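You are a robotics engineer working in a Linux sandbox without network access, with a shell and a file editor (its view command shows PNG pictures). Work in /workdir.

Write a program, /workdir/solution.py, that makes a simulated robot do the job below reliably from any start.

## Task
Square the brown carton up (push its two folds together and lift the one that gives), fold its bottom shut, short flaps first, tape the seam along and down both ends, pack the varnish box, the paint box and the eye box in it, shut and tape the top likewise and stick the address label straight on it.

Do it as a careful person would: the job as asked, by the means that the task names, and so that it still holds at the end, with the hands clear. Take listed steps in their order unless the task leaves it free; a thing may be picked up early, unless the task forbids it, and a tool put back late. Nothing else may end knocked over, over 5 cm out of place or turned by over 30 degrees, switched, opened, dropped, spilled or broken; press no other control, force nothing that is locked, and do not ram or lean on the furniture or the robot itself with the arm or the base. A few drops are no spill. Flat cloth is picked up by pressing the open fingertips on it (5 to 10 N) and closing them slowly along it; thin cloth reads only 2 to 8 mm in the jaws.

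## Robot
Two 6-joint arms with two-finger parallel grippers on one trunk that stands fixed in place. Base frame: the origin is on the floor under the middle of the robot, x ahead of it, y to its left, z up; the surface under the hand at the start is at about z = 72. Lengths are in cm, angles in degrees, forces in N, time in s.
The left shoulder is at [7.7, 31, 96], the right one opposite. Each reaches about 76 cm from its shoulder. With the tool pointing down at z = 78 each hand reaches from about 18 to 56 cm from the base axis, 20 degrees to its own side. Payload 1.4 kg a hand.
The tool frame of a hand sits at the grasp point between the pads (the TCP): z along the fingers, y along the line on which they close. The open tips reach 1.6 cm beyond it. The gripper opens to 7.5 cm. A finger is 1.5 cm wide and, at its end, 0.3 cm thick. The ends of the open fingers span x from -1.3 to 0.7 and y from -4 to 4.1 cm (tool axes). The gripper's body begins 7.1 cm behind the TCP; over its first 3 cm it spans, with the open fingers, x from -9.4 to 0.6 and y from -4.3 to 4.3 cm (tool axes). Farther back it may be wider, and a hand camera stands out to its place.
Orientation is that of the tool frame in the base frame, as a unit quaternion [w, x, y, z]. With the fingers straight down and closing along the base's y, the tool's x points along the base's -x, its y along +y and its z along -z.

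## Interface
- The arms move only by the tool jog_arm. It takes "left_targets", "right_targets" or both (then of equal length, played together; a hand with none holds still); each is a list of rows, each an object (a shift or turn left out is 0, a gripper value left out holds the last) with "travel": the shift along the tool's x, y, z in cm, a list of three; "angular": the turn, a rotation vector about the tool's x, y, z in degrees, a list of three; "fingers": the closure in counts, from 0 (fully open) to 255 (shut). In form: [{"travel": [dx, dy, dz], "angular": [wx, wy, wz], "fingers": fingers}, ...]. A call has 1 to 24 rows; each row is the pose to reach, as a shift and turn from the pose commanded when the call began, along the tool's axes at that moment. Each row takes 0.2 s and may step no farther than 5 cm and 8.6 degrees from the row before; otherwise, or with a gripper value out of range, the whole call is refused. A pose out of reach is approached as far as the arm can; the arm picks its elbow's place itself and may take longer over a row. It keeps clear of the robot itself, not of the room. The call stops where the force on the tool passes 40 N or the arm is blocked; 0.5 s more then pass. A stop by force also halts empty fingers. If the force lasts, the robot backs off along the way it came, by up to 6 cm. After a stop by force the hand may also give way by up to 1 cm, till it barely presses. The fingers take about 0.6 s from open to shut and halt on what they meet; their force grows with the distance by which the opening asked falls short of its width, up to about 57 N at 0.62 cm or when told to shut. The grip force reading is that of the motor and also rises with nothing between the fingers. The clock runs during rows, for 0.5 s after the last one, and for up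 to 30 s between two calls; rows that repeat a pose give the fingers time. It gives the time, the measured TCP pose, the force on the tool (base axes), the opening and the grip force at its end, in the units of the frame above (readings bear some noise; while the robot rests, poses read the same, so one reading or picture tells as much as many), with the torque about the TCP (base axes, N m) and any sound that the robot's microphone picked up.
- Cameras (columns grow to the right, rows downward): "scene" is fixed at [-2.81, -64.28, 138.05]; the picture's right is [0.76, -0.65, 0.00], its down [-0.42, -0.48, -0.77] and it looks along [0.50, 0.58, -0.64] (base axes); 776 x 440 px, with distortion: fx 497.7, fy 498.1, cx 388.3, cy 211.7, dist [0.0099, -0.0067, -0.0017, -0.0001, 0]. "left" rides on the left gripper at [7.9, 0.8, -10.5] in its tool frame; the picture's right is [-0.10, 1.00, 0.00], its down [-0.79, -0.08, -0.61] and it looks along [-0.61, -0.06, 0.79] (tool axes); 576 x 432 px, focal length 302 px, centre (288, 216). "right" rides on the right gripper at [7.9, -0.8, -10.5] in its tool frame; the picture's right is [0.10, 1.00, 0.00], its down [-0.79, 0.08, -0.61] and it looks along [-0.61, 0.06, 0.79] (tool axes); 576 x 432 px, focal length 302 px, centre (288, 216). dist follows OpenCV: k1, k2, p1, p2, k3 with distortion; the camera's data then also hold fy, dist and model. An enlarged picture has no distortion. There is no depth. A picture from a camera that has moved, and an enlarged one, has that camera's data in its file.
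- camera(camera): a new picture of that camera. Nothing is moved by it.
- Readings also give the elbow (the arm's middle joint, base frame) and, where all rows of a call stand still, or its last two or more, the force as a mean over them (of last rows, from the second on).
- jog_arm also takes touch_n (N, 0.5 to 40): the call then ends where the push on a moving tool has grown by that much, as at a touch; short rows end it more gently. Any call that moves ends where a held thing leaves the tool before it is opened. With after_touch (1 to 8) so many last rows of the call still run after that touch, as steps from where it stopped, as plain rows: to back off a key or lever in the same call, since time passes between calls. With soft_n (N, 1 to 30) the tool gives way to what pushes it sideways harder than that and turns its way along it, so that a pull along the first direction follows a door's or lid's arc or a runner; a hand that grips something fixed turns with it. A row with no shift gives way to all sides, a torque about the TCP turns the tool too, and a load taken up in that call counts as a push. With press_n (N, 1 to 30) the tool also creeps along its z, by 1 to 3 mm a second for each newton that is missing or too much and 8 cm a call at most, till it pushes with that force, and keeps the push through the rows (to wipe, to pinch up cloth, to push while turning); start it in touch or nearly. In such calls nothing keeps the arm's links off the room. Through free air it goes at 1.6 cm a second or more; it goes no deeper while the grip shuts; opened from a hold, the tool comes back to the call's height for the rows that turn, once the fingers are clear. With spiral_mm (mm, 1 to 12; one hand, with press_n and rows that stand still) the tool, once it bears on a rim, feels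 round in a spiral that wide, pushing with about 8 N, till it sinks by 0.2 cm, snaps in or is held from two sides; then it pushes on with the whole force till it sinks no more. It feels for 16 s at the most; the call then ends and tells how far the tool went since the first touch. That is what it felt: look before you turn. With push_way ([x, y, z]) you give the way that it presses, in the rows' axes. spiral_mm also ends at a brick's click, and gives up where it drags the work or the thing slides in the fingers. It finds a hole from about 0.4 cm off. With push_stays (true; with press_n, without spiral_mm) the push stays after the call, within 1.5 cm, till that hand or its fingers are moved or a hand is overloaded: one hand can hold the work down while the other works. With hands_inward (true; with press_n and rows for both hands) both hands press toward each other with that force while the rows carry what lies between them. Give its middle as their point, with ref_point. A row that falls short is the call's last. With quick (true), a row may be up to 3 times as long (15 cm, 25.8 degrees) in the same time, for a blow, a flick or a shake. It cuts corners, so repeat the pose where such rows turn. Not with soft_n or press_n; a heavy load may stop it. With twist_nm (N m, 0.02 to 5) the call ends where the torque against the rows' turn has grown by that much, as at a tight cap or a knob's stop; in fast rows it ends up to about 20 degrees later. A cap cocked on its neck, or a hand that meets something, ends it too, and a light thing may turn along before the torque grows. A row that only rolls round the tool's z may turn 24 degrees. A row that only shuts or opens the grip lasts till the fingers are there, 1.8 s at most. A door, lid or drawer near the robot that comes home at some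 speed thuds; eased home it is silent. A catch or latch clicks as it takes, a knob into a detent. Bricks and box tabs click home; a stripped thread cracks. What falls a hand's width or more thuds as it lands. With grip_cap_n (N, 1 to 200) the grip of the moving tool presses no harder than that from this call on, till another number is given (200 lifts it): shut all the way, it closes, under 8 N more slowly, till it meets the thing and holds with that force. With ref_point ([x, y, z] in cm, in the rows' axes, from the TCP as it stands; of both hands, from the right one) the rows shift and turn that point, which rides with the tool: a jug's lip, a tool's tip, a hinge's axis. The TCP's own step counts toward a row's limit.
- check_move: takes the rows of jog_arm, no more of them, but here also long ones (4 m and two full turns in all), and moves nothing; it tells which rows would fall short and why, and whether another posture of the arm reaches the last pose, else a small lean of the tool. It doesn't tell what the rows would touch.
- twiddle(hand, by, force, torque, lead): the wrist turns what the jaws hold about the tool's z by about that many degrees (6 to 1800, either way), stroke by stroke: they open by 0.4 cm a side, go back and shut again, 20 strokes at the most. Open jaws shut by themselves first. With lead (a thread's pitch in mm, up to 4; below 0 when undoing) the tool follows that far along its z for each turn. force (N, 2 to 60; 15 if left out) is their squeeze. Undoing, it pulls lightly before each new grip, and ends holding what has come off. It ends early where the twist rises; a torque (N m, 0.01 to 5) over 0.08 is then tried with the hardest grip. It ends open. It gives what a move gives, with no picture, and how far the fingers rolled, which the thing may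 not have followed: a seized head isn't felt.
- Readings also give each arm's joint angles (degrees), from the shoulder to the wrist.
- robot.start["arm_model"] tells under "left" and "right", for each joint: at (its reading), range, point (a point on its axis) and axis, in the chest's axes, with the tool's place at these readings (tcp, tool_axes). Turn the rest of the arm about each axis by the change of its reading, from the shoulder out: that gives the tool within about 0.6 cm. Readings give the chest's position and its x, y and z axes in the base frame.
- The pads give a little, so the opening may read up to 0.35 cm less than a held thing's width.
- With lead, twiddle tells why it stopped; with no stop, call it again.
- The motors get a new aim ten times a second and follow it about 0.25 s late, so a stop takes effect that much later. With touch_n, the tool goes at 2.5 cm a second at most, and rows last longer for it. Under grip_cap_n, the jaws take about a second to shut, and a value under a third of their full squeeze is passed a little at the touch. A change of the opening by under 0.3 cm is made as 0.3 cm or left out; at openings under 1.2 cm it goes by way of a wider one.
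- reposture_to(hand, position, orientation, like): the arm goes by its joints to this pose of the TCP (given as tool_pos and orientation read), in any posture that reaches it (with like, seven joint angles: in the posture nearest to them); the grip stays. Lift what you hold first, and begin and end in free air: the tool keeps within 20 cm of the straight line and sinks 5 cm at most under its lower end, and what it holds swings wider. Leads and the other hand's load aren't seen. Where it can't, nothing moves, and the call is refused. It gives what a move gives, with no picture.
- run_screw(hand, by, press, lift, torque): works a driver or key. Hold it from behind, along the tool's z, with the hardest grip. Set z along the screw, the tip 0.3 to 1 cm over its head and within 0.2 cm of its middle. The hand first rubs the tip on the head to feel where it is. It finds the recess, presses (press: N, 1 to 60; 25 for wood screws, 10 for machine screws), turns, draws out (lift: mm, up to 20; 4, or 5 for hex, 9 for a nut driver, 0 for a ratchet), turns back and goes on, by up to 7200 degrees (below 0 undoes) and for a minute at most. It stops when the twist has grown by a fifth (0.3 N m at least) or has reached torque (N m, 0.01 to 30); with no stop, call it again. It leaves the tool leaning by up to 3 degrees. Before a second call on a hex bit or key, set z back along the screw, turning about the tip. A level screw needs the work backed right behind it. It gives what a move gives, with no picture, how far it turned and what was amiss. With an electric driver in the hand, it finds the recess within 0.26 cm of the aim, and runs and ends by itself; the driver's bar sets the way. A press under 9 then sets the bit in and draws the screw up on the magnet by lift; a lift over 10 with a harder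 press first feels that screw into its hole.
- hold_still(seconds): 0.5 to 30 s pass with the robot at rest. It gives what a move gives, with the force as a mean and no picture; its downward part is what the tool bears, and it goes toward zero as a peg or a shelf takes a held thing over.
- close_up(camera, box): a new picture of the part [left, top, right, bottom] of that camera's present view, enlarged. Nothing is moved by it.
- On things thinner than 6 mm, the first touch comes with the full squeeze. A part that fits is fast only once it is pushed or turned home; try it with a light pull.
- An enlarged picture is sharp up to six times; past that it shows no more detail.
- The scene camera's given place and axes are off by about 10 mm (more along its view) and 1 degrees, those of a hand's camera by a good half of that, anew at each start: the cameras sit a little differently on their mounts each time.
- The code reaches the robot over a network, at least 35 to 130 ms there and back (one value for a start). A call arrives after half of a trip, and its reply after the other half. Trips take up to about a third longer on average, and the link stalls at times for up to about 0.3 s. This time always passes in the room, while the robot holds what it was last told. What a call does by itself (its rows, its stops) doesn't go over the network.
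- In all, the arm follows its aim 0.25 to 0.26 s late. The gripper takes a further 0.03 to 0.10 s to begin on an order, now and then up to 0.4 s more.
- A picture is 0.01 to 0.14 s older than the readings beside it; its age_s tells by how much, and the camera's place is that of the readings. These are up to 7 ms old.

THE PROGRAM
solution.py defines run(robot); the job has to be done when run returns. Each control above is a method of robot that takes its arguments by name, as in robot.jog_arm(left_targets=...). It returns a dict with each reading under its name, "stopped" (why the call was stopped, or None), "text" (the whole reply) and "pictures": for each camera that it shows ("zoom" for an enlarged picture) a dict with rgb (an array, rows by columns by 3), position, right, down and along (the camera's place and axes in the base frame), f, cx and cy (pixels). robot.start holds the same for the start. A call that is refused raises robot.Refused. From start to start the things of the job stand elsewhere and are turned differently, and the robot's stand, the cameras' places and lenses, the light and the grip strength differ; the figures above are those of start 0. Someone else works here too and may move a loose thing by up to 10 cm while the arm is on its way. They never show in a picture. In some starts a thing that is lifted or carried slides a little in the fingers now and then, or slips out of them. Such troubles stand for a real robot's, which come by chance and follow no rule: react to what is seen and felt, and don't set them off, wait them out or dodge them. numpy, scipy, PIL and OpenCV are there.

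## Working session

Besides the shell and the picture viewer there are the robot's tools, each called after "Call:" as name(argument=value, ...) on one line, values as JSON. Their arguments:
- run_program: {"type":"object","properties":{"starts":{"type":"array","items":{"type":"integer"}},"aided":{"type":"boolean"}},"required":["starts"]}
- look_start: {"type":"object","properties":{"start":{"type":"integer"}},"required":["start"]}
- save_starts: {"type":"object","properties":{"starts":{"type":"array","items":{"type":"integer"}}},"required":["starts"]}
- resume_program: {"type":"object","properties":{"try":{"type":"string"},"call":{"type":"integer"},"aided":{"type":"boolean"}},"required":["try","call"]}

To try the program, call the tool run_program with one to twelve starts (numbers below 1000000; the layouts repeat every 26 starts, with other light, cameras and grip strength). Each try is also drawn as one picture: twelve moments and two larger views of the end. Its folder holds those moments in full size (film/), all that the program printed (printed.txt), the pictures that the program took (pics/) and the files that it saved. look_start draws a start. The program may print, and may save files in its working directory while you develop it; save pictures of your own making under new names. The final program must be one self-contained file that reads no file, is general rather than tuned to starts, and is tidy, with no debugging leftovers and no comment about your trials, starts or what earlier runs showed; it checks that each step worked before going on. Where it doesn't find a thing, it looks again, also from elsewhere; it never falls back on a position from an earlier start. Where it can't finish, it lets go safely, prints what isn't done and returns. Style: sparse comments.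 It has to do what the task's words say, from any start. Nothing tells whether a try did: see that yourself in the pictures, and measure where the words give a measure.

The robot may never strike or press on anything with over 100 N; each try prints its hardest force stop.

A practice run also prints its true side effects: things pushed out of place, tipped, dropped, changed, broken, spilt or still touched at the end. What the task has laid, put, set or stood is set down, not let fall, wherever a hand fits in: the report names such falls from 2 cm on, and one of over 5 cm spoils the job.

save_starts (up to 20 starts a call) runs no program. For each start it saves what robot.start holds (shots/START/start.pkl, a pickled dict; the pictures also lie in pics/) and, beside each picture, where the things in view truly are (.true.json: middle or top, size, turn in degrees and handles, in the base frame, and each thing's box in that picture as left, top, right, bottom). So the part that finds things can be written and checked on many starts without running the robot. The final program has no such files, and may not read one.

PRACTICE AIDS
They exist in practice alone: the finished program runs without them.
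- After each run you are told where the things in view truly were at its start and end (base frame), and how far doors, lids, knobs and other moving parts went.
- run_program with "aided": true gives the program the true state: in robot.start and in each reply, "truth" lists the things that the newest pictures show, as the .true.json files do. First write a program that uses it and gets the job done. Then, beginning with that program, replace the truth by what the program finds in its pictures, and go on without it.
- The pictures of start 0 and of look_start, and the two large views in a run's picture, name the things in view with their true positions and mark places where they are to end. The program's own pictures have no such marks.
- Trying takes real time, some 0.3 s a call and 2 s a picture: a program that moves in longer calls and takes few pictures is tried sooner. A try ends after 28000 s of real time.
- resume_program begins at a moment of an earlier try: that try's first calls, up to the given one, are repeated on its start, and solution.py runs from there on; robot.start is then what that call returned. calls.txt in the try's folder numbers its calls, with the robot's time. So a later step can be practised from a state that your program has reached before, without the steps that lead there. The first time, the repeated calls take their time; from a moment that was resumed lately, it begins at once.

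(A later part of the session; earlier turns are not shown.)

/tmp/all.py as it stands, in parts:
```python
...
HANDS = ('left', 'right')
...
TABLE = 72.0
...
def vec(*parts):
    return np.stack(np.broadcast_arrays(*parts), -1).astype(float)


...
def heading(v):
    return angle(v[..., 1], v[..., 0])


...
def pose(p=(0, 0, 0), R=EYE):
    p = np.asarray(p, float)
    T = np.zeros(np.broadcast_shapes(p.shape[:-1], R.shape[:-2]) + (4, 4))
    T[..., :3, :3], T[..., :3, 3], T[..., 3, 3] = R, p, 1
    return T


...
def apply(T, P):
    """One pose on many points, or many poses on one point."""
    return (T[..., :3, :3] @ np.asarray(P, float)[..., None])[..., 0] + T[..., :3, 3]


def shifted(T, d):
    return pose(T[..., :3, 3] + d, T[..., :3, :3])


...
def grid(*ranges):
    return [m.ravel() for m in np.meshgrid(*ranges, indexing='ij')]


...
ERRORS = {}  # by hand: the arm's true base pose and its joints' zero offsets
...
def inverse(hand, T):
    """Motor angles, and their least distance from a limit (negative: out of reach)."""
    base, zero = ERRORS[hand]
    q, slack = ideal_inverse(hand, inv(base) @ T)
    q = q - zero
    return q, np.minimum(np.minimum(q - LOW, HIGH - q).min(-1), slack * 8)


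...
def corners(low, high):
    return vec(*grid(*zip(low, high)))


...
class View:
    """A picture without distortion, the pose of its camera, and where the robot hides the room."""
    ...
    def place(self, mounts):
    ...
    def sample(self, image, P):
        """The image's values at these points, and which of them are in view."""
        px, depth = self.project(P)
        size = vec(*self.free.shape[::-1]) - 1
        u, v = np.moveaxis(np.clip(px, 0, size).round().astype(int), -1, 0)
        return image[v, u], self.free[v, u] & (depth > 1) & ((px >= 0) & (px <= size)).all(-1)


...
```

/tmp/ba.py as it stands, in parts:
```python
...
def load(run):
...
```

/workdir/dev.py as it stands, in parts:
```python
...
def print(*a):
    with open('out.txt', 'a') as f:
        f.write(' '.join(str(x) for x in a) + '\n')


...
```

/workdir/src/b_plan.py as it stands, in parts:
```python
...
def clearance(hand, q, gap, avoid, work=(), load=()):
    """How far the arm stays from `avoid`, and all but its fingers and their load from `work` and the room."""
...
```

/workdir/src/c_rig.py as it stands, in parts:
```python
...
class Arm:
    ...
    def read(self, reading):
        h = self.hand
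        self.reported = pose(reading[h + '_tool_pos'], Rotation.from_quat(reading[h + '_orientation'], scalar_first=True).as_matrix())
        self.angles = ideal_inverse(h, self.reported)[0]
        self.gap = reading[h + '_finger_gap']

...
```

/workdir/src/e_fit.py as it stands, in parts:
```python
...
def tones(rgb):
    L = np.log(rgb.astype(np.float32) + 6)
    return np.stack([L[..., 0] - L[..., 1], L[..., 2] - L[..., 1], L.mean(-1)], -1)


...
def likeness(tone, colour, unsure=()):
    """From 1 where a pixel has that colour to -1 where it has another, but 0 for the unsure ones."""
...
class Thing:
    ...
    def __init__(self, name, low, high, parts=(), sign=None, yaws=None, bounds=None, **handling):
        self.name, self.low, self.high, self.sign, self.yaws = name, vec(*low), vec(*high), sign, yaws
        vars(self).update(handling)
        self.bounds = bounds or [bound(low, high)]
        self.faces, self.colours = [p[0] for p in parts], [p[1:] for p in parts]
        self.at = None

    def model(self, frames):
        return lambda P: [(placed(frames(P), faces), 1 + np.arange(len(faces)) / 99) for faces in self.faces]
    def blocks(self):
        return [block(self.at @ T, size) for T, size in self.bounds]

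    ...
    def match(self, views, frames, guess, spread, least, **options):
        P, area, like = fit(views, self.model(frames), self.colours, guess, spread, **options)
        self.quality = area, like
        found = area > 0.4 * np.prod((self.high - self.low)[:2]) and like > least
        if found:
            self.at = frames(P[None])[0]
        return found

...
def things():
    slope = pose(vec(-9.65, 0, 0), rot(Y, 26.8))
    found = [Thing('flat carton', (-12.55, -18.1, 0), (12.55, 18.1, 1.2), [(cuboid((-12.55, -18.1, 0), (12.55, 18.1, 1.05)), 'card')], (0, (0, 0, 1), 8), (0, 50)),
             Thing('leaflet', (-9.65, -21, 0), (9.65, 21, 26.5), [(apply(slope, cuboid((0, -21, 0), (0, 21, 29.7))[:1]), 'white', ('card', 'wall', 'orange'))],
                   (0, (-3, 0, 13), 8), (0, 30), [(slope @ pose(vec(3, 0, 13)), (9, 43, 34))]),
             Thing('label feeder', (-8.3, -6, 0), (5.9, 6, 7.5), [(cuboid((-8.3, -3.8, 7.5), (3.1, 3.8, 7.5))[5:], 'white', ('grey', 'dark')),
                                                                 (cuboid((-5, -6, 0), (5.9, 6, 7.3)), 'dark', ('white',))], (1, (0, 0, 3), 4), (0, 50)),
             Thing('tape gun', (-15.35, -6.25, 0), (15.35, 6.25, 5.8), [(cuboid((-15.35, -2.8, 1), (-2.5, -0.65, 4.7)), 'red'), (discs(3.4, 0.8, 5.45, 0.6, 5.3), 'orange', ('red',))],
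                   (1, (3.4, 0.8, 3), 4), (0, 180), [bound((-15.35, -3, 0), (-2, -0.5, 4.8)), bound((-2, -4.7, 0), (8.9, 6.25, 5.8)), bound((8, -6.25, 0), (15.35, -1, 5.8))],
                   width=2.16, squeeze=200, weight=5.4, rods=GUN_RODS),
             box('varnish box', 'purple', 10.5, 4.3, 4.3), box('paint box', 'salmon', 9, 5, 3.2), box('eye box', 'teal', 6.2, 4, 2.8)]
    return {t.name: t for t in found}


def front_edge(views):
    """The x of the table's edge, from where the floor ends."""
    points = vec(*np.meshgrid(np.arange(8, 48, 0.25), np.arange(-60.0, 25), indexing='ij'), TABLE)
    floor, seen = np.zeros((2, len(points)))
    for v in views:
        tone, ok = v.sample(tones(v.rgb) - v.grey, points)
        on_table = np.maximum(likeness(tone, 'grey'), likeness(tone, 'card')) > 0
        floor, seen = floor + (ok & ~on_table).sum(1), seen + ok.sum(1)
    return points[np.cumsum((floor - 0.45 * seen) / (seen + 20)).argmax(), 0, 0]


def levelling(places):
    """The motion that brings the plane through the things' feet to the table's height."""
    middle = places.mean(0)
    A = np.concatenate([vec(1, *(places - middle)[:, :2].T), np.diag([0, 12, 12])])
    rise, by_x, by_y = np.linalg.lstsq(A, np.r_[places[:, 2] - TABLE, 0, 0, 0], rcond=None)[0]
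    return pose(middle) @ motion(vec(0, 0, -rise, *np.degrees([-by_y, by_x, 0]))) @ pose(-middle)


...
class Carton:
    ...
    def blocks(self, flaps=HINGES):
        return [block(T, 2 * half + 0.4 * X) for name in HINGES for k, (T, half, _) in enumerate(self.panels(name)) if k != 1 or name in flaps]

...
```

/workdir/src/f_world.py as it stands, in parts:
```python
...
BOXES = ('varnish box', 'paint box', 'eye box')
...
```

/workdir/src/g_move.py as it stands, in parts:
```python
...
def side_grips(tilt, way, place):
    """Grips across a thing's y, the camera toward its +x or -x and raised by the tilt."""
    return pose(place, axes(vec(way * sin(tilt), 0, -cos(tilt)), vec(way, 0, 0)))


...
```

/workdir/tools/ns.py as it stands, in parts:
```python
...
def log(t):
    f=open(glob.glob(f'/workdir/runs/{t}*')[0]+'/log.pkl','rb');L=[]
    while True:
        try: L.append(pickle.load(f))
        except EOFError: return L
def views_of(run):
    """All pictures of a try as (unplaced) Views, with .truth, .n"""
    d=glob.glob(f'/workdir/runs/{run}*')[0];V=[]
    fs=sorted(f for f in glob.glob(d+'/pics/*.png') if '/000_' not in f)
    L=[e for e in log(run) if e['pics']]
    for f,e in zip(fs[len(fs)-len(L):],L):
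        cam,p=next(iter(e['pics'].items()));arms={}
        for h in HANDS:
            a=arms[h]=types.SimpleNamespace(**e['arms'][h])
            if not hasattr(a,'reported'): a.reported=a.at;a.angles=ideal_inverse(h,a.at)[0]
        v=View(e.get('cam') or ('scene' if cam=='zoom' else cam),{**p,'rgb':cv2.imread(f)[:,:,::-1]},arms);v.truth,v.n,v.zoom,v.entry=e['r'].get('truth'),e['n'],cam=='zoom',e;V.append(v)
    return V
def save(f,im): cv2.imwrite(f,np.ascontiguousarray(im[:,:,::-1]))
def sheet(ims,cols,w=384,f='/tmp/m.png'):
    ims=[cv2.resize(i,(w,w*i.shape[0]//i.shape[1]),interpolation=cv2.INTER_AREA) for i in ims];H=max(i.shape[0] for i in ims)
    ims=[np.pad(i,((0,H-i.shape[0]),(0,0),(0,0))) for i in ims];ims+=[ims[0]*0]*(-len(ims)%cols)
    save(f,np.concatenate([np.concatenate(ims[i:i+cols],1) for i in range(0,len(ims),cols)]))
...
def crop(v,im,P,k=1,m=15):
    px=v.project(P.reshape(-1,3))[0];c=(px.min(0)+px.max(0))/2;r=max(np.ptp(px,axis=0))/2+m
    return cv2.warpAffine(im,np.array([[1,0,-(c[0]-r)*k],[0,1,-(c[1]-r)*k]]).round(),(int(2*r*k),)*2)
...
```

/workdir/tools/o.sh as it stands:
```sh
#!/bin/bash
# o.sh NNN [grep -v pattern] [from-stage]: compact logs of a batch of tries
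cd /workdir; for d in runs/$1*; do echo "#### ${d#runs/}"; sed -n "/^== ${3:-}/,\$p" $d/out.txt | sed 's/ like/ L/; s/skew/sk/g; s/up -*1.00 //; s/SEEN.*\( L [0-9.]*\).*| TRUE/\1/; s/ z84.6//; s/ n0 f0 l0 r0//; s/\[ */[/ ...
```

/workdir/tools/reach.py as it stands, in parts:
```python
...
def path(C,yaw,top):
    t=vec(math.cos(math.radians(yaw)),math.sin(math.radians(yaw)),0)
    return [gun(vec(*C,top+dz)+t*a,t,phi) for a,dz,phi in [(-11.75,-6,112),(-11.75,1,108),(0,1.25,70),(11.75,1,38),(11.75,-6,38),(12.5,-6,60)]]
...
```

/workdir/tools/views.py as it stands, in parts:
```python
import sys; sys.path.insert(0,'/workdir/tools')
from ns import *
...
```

```bash
cd /workdir && python3 - <<'E'
p='tools/ns.py';s=open(p).read()
a=s.index('def views_of(run)');b=s.index('def save(')
s=s[:a]+'''def views_of(run, ns=None):
    """Pictures of a try as placed Views, with .truth, .n, .entry"""
    d=glob.glob(f'/workdir/runs/{run}*')[0];V=[]
    fs=sorted((f for f in glob.glob(d+'/pics/*.png') if '/000_' not in f),key=lambda f:int(f.split('/')[-1].split('_')[0]))
    L=[e for e in log(run) if e['pics']]
    for f,e in zip(fs[len(fs)-len(L):],L):
        if ns and e['n'] not in ns: continue
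        cam,p=next(iter(e['pics'].items()))
        v=View(e['cam'],{**p,'rgb':cv2.imread(f)[:,:,::-1]},{h:types.SimpleNamespace(**e['arms'][h]) for h in HANDS})
        v.truth,v.n,v.entry,v.file=e['r'].get('truth'),e['n'],e,f
        if 'greys' in e['plain']:
            ERRORS.update(e['errors']);v.place(e['plain']['mounts']);v.grey=e['plain']['greys'][v.camera]
        V.append(v)
    return V
'''+s[b:]
open(p,'w').write(s)
p='src/e_fit.py';s=open(p).read()
s=s.replace("""        found = area > 0.4 * np.prod((self.high - self.low)[:2]) and like > least
""","""        found = area > 0.4 * self.area and like > least
""")
s=s.replace("""        self.at = None

    def model""","""        self.area = sum(max(cv2.contourArea(face[:, :2].astype(np.float32)) for face in faces) for faces in self.faces)
        self.at = None

    def model""")
open(p,'w').write(s)
E
cat runs/061_start30/out.txt | head -30 | cut -c1-200
cat > /tmp/a.py <<'E'
import sys;sys.path.insert(0,'/workdir/tools')
from ns import *
V=[v for v in views_of('061_start30') if hasattr(v,'pose')][3:7]
T=things()['paint box'];ims=[]
for v in V:
    at=v.entry['things']['paint box'];print(v.n,v.camera,v.grey)
    P=apply(at,corners(T.low,T.high))
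    tone=tones(v.rgb)-v.grey
    L=likeness(tone,*T.colours[0]);im=np.repeat(((L+1)*127).astype(np.uint8)[...,None],3,2)
    ims+=[crop(v,v.rgb,P,m=30),crop(v,im,P,m=30)]
    print(v.sample(tone,apply(at,vec(*grid((-4,0,4),(-2,2),[3.2]))))[0])
sheet(ims,4,300)
E
python3 /tmp/a.py
```

```text
== survey call 0 t 0
fl+0.96 le+0.55 la+0.53 ta+0.52 va+0.59 va--0.01 va--0.00 pa+0.35 pa--0.01 pa--0.00 ey+0.42 ey--0.00 ey--0.00
edge 27.5 flat(40,-23,1)e0.3 leaf(70,-22,0)e0.3 labe(54,12,0)e0.1 tape(41,-55,10)e0.3 varn(32,29,-90)e0.2 pain(27,3,35)e0.2 eye (28,20,10)e0.2
== square call 52 t 96.6
57 seen flat carton True [2255.18    0.94] err -0.5 -0.2 yaw 0.1
57 > pick left paint box
62 seen paint box False [66.29  0.37] 
62 seen paint box True [55.51  0.49] err 0.1 -0.3 yaw -0.2
62 seen paint box False [61.28 -0.02] 
62 seen paint box False [59.18 -0.06] 
69 seen paint box False [72.6  0.4] 
69 seen paint box True [72.71  0.4 ] err -0.1 -0.2 yaw 0.2
69 seen paint box False [61.32 -0.04] 
69 seen paint box False [60.44 -0.07] 
76 seen paint box True [72.45  0.41] err -0.1 -0.3 yaw 0.0
83 seen paint box False [72.58  0.39] 
83 seen paint box True [73.75  0.39] err -0.1 -0.3 yaw 0.1
83 seen paint box False [61.4  -0.02] 
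83 seen paint box False [59.14 -0.12] 
90 seen paint box False [73.23  0.34] 
90 seen paint box True [73.36  0.34] err 0.0 -0.3 yaw 0.1
90 seen paint box False [60.6  -0.02] 
90 seen paint box False [58.92 -0.13] 
97 seen paint box False [73.29  0.39] 
97 seen paint box True [73.8   0.39] err -0.0 -0.3 yaw -0.2
97 seen paint box False [60.15 -0.02] 
97 seen paint box False [52.59 -0.13] 
HALT Halt('the paint box cannot be picked up') [('square_up', 1303), ('clear', 1142), ('shift_box', 1131), ('shift', 1125), ('pick', 1102)]
61 left [ 0.04 -0.07  4.63]
[[ 0.44 -0.22 -0.2 ]
 [ 0.09 -0.18 -0.03]
 [ 0.37 -0.17  0.31]
 [ 0.02 -0.05  0.44]
 [ 0.41 -0.2   0.25]
 [ 0.07 -0.05  0.62]]
62 scene [ 0.05 -0.07  4.71]
[[ 0.3  -0.2  -0.41]
 [ 0.28 -0.23 -0.55]
 [ 0.41 -0.17  0.04]
 [ 0.13 -0.14 -0.42]
 [ 0.3  -0.14  0.07]
 [ 0.05 -0.04 -0.91]]
68 left [ 0.04 -0.07  4.63]
[[ 0.43 -0.26 -0.13]
 [ 0.4  -0.32 -0.31]
 [ 0.39 -0.16  0.39]
 [ 0.28 -0.15  0.13]
 [ 0.42 -0.18  0.33]
 [ 0.14 -0.07  0.61]]
69 scene [ 0.05 -0.07  4.71]
[[ 0.34 -0.25 -0.4 ]
 [ 0.26 -0.2  -0.5 ]
 [ 0.38 -0.17  0.07]
 [ 0.27 -0.17 -0.38]
 [ 0.37 -0.11  0.07]
 [ 0.23 -0.09 -0.08]]
```

View /tmp/m.png

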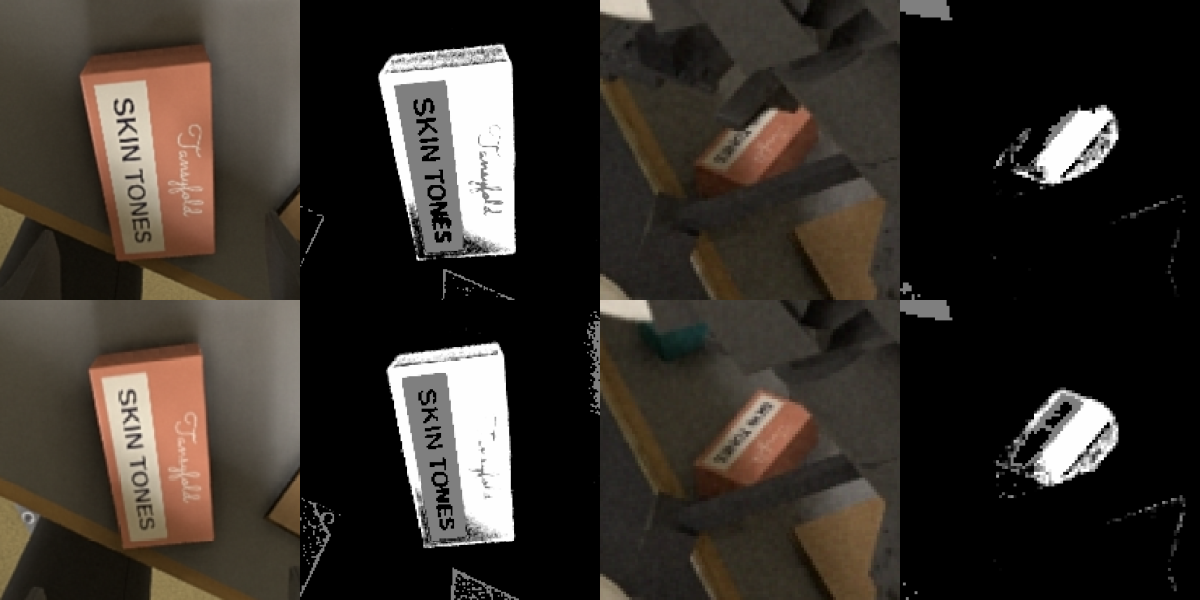

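```bash
cd /workdir && sed -n 76,86p runs/061_start30/calls.txt | cut -c1-250; tools/o.sh 061_start35 | head -30; cat > /tmp/a.py <<'E'
import sys;sys.path.insert(0,'/workdir/tools')
from ns import *
for v in views_of('061_start35'):
    if v.n>60: print(v.n,v.camera,end=' | ')
print()
V=[v for v in views_of('061_start35') if hasattr(v,'pose') and v.n>70][:6]
sheet([v.rgb for v in V],3,500)
E
python3 /tmp/a.py; grep -n "" runs/061_start35/calls.txt | sed -n 78,100p | cut -c1-200
```

```text
76 142.7 s camera
77 143.8 s jog_arm
78 145.6 s jog_arm
79 146.7 s jog_arm
80 147.6 s jog_arm
81 148.3 s jog_arm
82 148.4 s camera
83 148.4 s camera
84 149.8 s jog_arm
85 151.3 s jog_arm
86 152.5 s jog_arm
#### 061_start35
== survey call 0 t 0
fl+0.92 le+0.39 la+0.53 ta+0.55 va+0.61 va--0.04 va--0.02 pa+0.48 pa--0.02 pa--0.37 ey+0.65 ey--0.02
edge 25.75 flat(44,-16,-32)e0.4 leaf(76,-10,0)e1.6 labe(53,12,-19)e0.0 tape(44,-52,6)e0.2 varn(35,30,-94)e0.2 pain(41,12,91)e0.0 eye (48,27,93)e0.3
== square call 52 t 98.3
57 seen flat carton True [2299.73 0.94] err -0.3 -0.2 yaw 0.7
 score 21 ['left', 'right'] ['square_up', 'opening_place'] 5 8 [0.8 3.6 5.4 1.8 1.8] [2.8 -1. 5.4 5.4 1.8 1.8]
57 > slide_flat [36.1 -21.4]
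70 seen flat carton True [2242.64 0.95] err -0.5 -0.3 yaw 0.7
 score 13 ['left', 'right'] ['square_up', 'opening_place'] 1 13 [0.9 0.9 5.4 1.8 0.8] [4.7 0.4 5.4 5.4 1.8 1.8]
70 > pick left paint box
 score 22 ['left'] ['f', 'pick'] 18 [0.2 -0.6 5.2 1.4]
74 seen paint box True [71.53 0.46] err 0.0 -0.0 yaw -0.5
 score 22 ['left'] ['f', 'pick'] 18 [0.2 -0.6 5.2 1.4]
80 seen paint box True [71.87 0.47] err 0.2 -0.0 yaw -1.0
 score 23 ['left'] ['f', 'pick'] 19 [0.2 -0.6 5.2 1.4]
86 seen paint box True [72.54 0.45] err 0.2 -0.1 yaw -0.9
 score 22 ['left'] ['f', 'pick'] 19 [0.2 -0.6 5.2 1.4]
92 seen paint box True [72.06 0.45] err 0.2 -0.1 yaw -0.8
 score 22 ['left'] ['f', 'pick'] 18 [0.2 -0.6 5.2 1.4]
98 seen paint box True [72.6 0.45] err 0.2 -0.1 yaw -0.9
 score 22 ['left'] ['f', 'pick'] 19 [0.2 -0.6 5.2 1.4]
104 seen paint box True [72.85 0.46] err 0.2 -0.1 yaw -0.7
HALT Halt('the paint box cannot be picked up') [('square_up', 1303), ('clear', 1142), ('shift_box', 1131), ('shift', 1125), ('pick', 1102)]
68 left | 69 right | 70 scene | 73 left | 74 scene | 79 left | 80 scene | 85 left | 86 scene | 91 left | 92 scene | 97 left | 98 scene | 103 left | 104 scene | 
78:78 158.8 s jog_arm
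79:79 158.9 s camera
80:80 159.0 s camera
81:81 160.2 s jog_arm
82:82 161.8 s jog_arm
83:83 163.0 s jog_arm
84:84 164.2 s jog_arm
85:85 164.3 s camera
86:86 164.4 s camera
87:87 165.5 s jog_arm
88:88 167.2 s jog_arm
89:89 168.4 s jog_arm
90:90 169.6 s jog_arm
91:91 169.7 s camera
92:92 169.8 s camera
93:93 170.9 s jog_arm
94:94 172.5 s jog_arm
95:95 173.7 s jog_arm
96:96 175.0 s jog_arm
97:97 175.1 s camera
98:98 175.2 s camera
99:99 176.4 s jog_arm
100:100 178.0 s jog_arm
```

View /tmp/m.png

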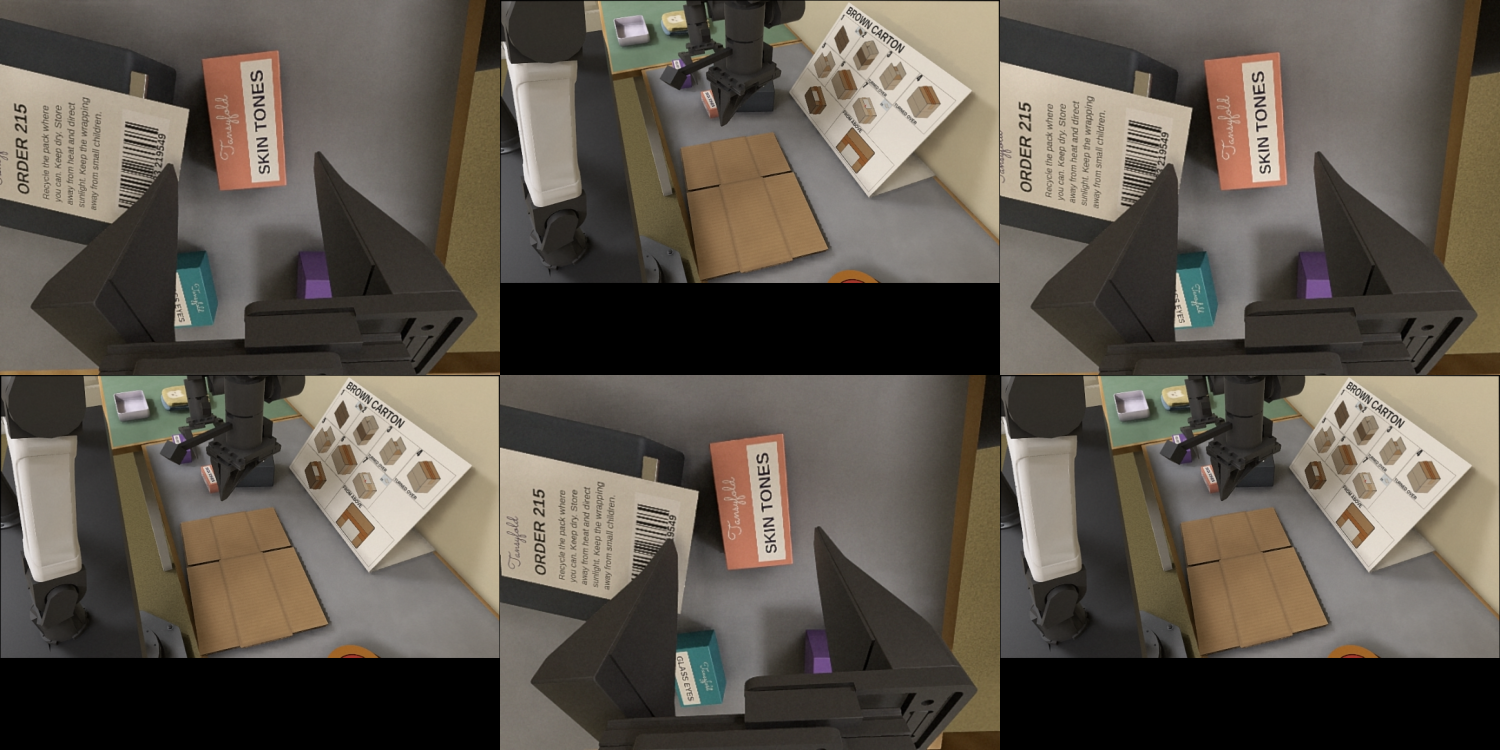

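```bash
cd /workdir && cat > /tmp/a.py <<'E'
import sys;sys.path.insert(0,'/workdir/tools')
from ns import *
LAY=pickle.load(open('cache/layouts.pkl','rb'))
for s in range(26):
    F,edge=LAY[s];T=things()
    for k,A in F.items(): T[k].at=A@pose((0,-7.5*(k=='flat carton'),0))
    out=[]
    for n in BOXES:
        b=T[n];row=[]
        for others in (1,0):
            av=[x for k,t in T.items() if k!=n and t.at is not None and (others or k in('label feeder','leaflet')) for x in t.blocks()]
            tilt,way,along=grid(np.arange(-50,31,10),(-1,1),np.linspace(-1,1,3)*(b.high[0]-1.6))
            P=(b.at@side_grips(tilt,way,vec(along,0,b.grip_height)))[:,None]
            paths=np.concatenate([shifted(P,z*Z) for z in (7,3,0)],1)
            q,room=inverse('left',paths)
            c=clearance('left',q,min(b.width+2,7.5),av).min(1)-99*(room.min(1)<2)
            row.append(c.max())
        out.append('%s(%.0f,%.0f,%.0f) %.1f %.1f'%(n[:3],*b.at[:2,3],heading(b.at[:3,0]),*row))
    print(s,'e%.0f'%edge,'feed(%.0f,%.0f,%.0f)'%(*T['label feeder'].at[:2,3],heading(T['label feeder'].at[:3,0])),'gun(%.0f,%.0f,%.0f)'%(*T['tape gun'].at[:2,3],heading(T['tape gun'].at[:3,0])),*out)
E
python3 /tmp/a.py
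```

```text
0 e24 feed(62,6,13) gun(46,-52,0) var(36,8,95) 3.4 5.4 pai(46,8,126) 2.3 3.9 eye(45,21,63) 5.4 5.4
1 e19 feed(60,9,22) gun(49,-57,7) var(47,15,96) 5.4 5.4 pai(28,20,-146) 5.4 5.4 eye(33,1,19) 2.2 5.4
2 e34 feed(56,2,-14) gun(56,-56,7) var(42,8,-131) 4.6 4.6 pai(56,20,82) 4.3 5.4 eye(45,21,25) 4.1 5.4
3 e29 feed(67,18,-1) gun(51,-53,0) var(52,24,-13) 5.4 5.4 pai(54,10,-84) 0.8 2.5 eye(62,6,-154) 0.2 1.4
4 e24 feed(53,12,0) gun(46,-56,0) var(31,29,90) 5.4 5.4 pai(27,3,-145) 5.3 5.4 eye(27,20,-170) 0.6 5.4
5 e24 feed(58,2,0) gun(46,-63,1) var(30,1,90) 5.4 5.4 pai(43,-7,-99) 3.9 3.9 eye(49,13,163) 2.3 2.3
6 e29 feed(62,10,-1) gun(51,-66,0) var(46,13,144) 4.2 5.4 pai(33,14,-100) 4.4 5.4 eye(40,-3,-171) 5.4 5.4
7 e34 feed(63,10,-29) gun(63,-52,3) var(41,2,-89) 5.4 5.4 pai(59,25,-7) 2.0 2.0 eye(47,12,164) 2.3 5.4
8 e24 feed(58,7,0) gun(46,-62,0) var(32,3,-90) 5.4 5.4 pai(48,7,90) -2.3 -2.3 eye(31,16,61) 5.4 5.4
9 e29 feed(54,12,-18) gun(51,-45,0) var(36,30,-94) 5.4 5.4 pai(42,12,-89) -0.1 -0.1 eye(49,27,93) 5.2 5.4
10 e24 feed(51,27,-12) gun(47,-49,6) var(31,16,-85) 5.4 5.4 pai(51,12,73) 3.2 5.4 eye(42,13,-93) 2.9 5.4
11 e24 feed(55,4,14) gun(46,-59,-8) var(30,-3,-179) 5.4 5.4 pai(36,22,-175) 5.4 5.4 eye(43,-0,-81) -0.0 -0.0
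12 e29 feed(63,7,0) gun(50,-58,12) var(36,11,140) 5.3 5.4 pai(40,-2,-154) 4.4 5.4 eye(38,23,108) 5.4 5.4
13 e24 feed(60,16,11) gun(60,-51,-11) var(32,23,-7) 4.8 5.4 pai(39,13,85) 4.8 5.4 eye(44,27,-158) 4.3 5.4
14 e24 feed(53,22,0) gun(46,-42,0) var(27,18,-90) 2.2 5.4 pai(36,18,-90) 2.0 4.6 eye(38,28,-127) 1.6 4.0
15 e34 feed(70,9,-29) gun(56,-59,0) var(41,2,-89) 5.4 5.4 pai(55,10,170) 4.9 5.4 eye(45,22,-134) 5.4 5.4
16 e29 feed(67,15,-17) gun(51,-57,0) var(44,14,21) 4.1 5.4 pai(42,5,4) 1.7 5.4 eye(38,29,-117) 5.4 5.4
17 e29 feed(56,5,-10) gun(48,-65,36) var(30,-3,-49) 5.3 5.4 pai(42,-3,-49) 2.3 2.7 eye(33,15,-34) 5.4 5.4
18 e24 feed(52,30,32) gun(46,-44,0) var(31,13,88) 5.0 5.4 pai(45,14,138) 3.0 4.8 eye(32,32,112) 5.4 5.4
19 e29 feed(62,14,35) gun(62,-57,-10) var(45,23,-121) 5.4 5.4 pai(43,9,11) 3.8 5.4 eye(33,12,169) 4.9 5.4
20 e29 feed(70,14,12) gun(51,-51,0) var(40,21,-48) 5.4 5.4 pai(59,31,-127) 5.4 5.4 eye(49,9,-17) 4.2 5.4
21 e24 feed(53,17,0) gun(46,-52,0) var(43,30,-133) 5.4 5.4 pai(47,6,173) 0.3 0.3 eye(29,29,164) 4.4 5.4
22 e34 feed(69,16,-12) gun(52,-54,7) var(47,16,124) 4.4 5.4 pai(56,16,98) 1.0 1.0 eye(49,32,-75) 5.4 5.4
23 e34 feed(61,21,-15) gun(55,-38,22) var(48,22,-103) 0.5 0.5 pai(54,37,-104) 5.4 5.4 eye(40,36,145) 5.4 5.4
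24 e29 feed(63,16,18) gun(51,-51,0) var(47,13,-133) 5.3 5.4 pai(36,21,-94) 5.4 5.4 eye(47,27,14) 5.0 5.4
25 e24 feed(53,7,0) gun(46,-62,0) var(28,-2,-62) 4.4 5.4 pai(38,-1,-148) 3.5 5.4 eye(38,21,71) 5.4 5.4
```

```bash
cd /workdir && cat >> tools/ns.py <<'E'
def survey_views(run):
    """The survey's views, placed with the try's final calibration, and the first logged state after it."""
    e=next(e for e in log(run) if 'edge' in e['plain'] and e['stage']);ERRORS.update(e['errors'])
    V=[v for v in views_of(run,range(e['n']+1))][:23];ERRORS.update(e['errors'])
    for v in V: v.place(e['plain']['mounts']);v.grey=e['plain']['greys'][v.camera]
    return V,e
E
cat > /tmp/a.py <<'E'
import sys;sys.path.insert(0,'/workdir/tools')
from ns import *
ims=[]
for run in ['061_start28','061_start30','061_start35','061_start39','061_start40','056_start26','056_start31','056_start51']:
    V,e=survey_views(run)
    P=vec(*np.meshgrid(np.arange(8,48,0.25),np.arange(-75.0,45,0.25),indexing='ij'),TABLE)
    S=[v.sample(v.rgb,P) for v in V]
    A=np.array([np.where(ok[...,None],im,np.nan) for im,ok in S]);im=np.nan_to_num(np.nanmedian(A,0)).astype(np.uint8)
    ims.append(im);print(run,e['plain']['edge'],pickle.load(open('cache/layouts.pkl','rb'))[int(run[9:])%26][1])
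sheet(ims,2,720)
E
python3 /tmp/a.py 2>&1 | grep -v Warn
```

```text
  A=np.array([np.where(ok[...,None],im,np.nan) for im,ok in S]);im=np.nan_to_num(np.nanmedian(A,0)).astype(np.uint8)
061_start28 34.0 34.0
061_start30 27.5 24
061_start35 25.75 29
061_start39 26.25 24
061_start40 28.25 24
056_start26 25.75 24.0
056_start31 25.5 24.0
056_start51 25.5 24
```

View /tmp/m.png

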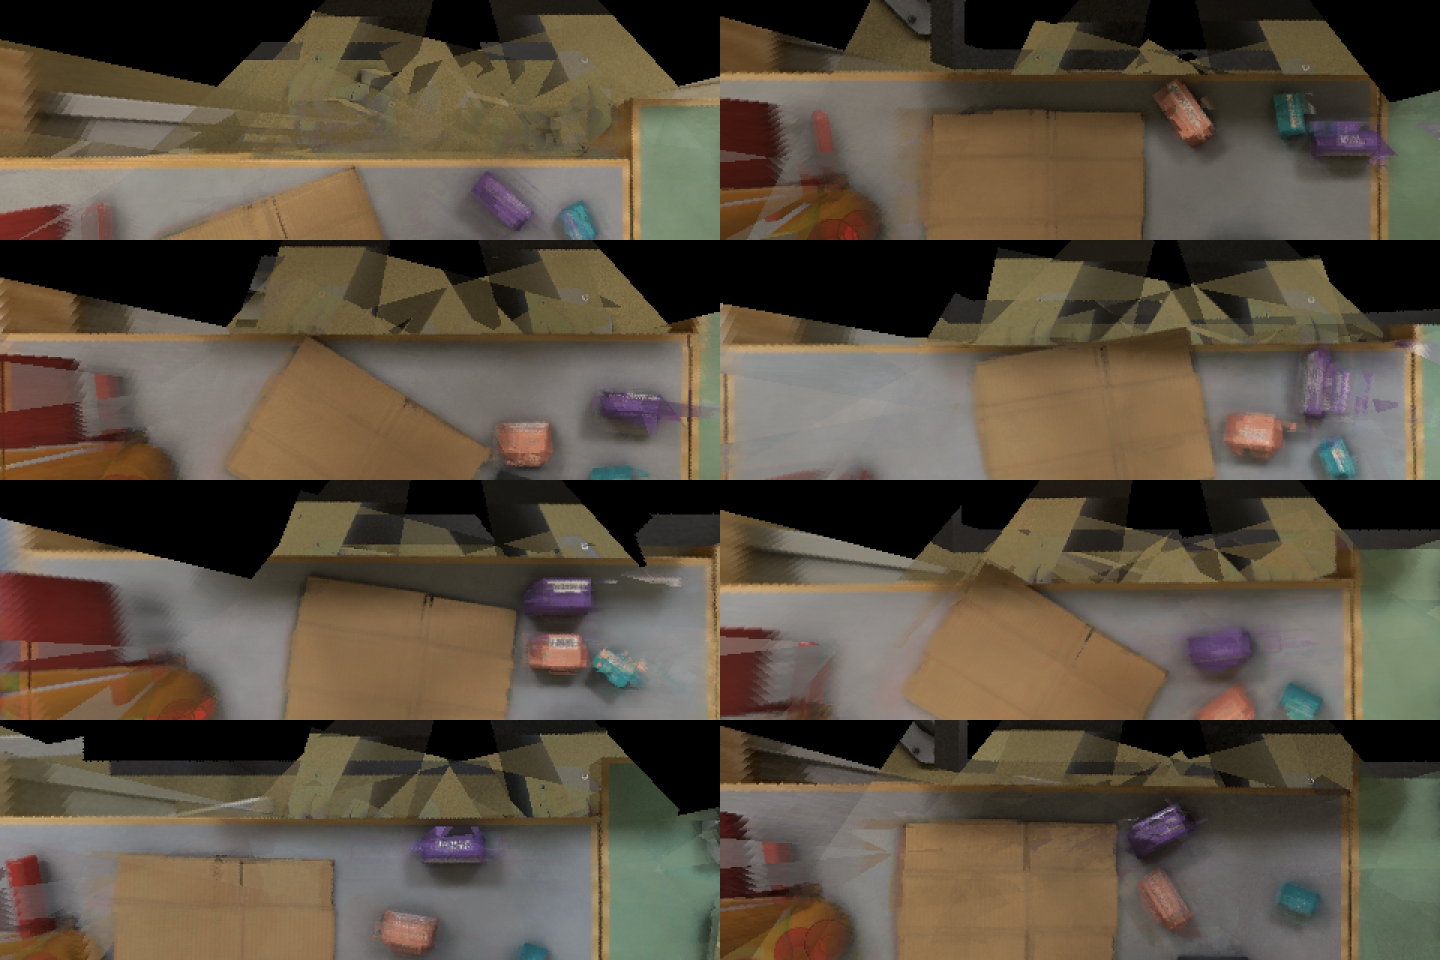

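```bash
cd /workdir && python3 - <<'E'
p='src/e_fit.py';s=open(p).read()
a=s.index('def front_edge');b=s.index('def levelling')
s=s[:a]+'''def table_edges(views):
    """The x of the table's front edge and the y of its left one, by their wooden trim."""
    xs, ys = np.arange(10, 62, 0.5), np.arange(-60, 56, 0.5)
    points = vec(*np.meshgrid(xs, ys, indexing='ij'), TABLE)
    wood, seen = np.zeros((2, len(xs), len(ys)))
    for v in views:
        tone, ok = v.sample(tones(v.rgb) - v.grey, points)
        wood, seen = wood + ok * np.clip((tone[..., 0] - tone[..., 1]) / 0.6, 0, 1), seen + ok
    wood = wood / np.maximum(seen, 1)
    front = (wood[:-3] - wood[3:])[:66, ys < 25].mean(1).argmax()
    left = (wood[:, 3:] - wood[:, :-3])[front + 6:front + 40, ys[3:] > 20].mean(0).argmax()
    return xs[front] - 0.5, 21 + left / 2


'''+s[b:]
open(p,'w').write(s)
E
cat > /tmp/a.py <<'E'
import sys;sys.path.insert(0,'/workdir/tools')
from ns import *
for run in ['061_start28','061_start30','061_start35','061_start39','061_start40','056_start26','056_start31','056_start51']:
    V,e=survey_views(run)
    print(run,table_edges(V),[(t['name'][:12],t['centre'],t['size']) for t in {t['name']:t for v in V for t in v.truth or [] if 'centre' in t and t['centre'][1]>33}.values()][:4])
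for s in range(26):
    T=json.load(open(glob.glob(f'shots/{s}/pics/*scene.true.json')[0]))['things']
    print(s,[(t['name'][:9],*np.round(t['centre'][:2]).astype(int).tolist()) for t in T if 'centre' in t and t['centre'][1]>33 and 'box' not in t['name']][:3],end=' ')
E
python3 /tmp/a.py 2>&1 | sed 's/np.float64//g' | cut -c1-2500
```

```text
061_start28 ((34.5), (30.0)) [('gift tray', [35.3, 55.0, 73.7], [17.0, 11.0, 3.5]), ('folded yello', [56.5, 54.6, 75.0], [16.3, 17.8, 2.0]), ('folded blue ', [55.7, 54.9, 73.0], [16.3, 17.8, 2.0])]
061_start30 ((20.0), (34.5)) [('gift tray', [20.3, 60.0, 73.7], [17.0, 11.0, 3.5]), ('folded yello', [41.5, 59.5, 75.0], [16.3, 17.8, 2.0]), ('folded blue ', [40.7, 59.9, 73.0], [16.3, 17.8, 2.0])]
061_start35 ((23.5), (39.5)) [('gift tray', [25.3, 65.0, 73.7], [17.0, 11.0, 3.5]), ('folded yello', [46.5, 64.5, 75.0], [16.3, 17.8, 2.0]), ('folded blue ', [45.7, 64.9, 73.0], [16.3, 17.8, 2.0])]
061_start39 ((25.5), (40.5)) [('gift tray', [25.3, 65.0, 73.7], [17.0, 11.0, 3.5]), ('folded yello', [46.5, 64.6, 75.0], [16.3, 17.8, 2.0]), ('folded blue ', [45.7, 64.9, 73.0], [16.3, 17.8, 2.0])]
061_start40 ((20.5), (44.0)) [('gift tray', [20.3, 70.0, 73.7], [17.0, 11.0, 3.5]), ('folded yello', [41.6, 69.5, 75.0], [16.3, 17.8, 2.0]), ('folded blue ', [40.7, 69.9, 73.0], [16.3, 17.8, 2.0])]
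056_start26 ((25.0), (30.0)) [('gift tray', [25.3, 55.0, 73.7], [17.0, 11.0, 3.5]), ('folded yello', [46.5, 54.5, 75.0], [16.3, 17.8, 2.0]), ('folded blue ', [45.7, 54.9, 73.0], [16.3, 17.8, 2.0])]
056_start31 ((24.5), (25.0)) [('folded yello', [46.5, 49.6, 75.0], [16.3, 17.8, 2.0]), ('folded blue ', [45.7, 49.9, 73.0], [16.3, 17.8, 2.0]), ('gift tray', [25.3, 50.0, 73.7], [17.0, 11.0, 3.5])]
056_start51 ((19.0), (29.5)) [('folded yello', [41.5, 54.5, 75.0], [16.3, 17.8, 2.0]), ('folded blue ', [40.7, 54.9, 73.0], [16.3, 17.8, 2.0]), ('gift tray', [20.3, 55.0, 73.7], [17.0, 11.0, 3.5])]
0 [('gift tray', 25, 55), ('folded ye', 46, 54), ('folded bl', 46, 55)] 1 [] 2 [('gift tray', 35, 55), ('folded ye', 56, 54), ('folded bl', 56, 55)] 3 [('gift tray', 30, 65), ('folded ye', 52, 64), ('folded bl', 51, 65)] 4 [] 5 [('folded ye', 46, 50), ('folded bl', 46, 50), ('gift tray', 25, 50)] 6 [('gift tray', 30, 55), ('folded ye', 52, 54), ('folded bl', 51, 55)] 7 [('gift tray', 35, 60)] 8 [('gift tray', 25, 55), ('folded ye', 46, 54)] 9 [] 10 [] 11 [] 12 [] 13 [] 14 [] 15 [('gift tray', 35, 60)] 16 [('gift tray', 30, 65), ('folded ye', 52, 64)] 17 [] 18 [] 19 [] 20 [] 21 [] 22 [] 23 [] 24 [('gift tray', 30, 60), ('folded ye', 52, 60), ('folded bl', 51, 60)] 25 [] 
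```

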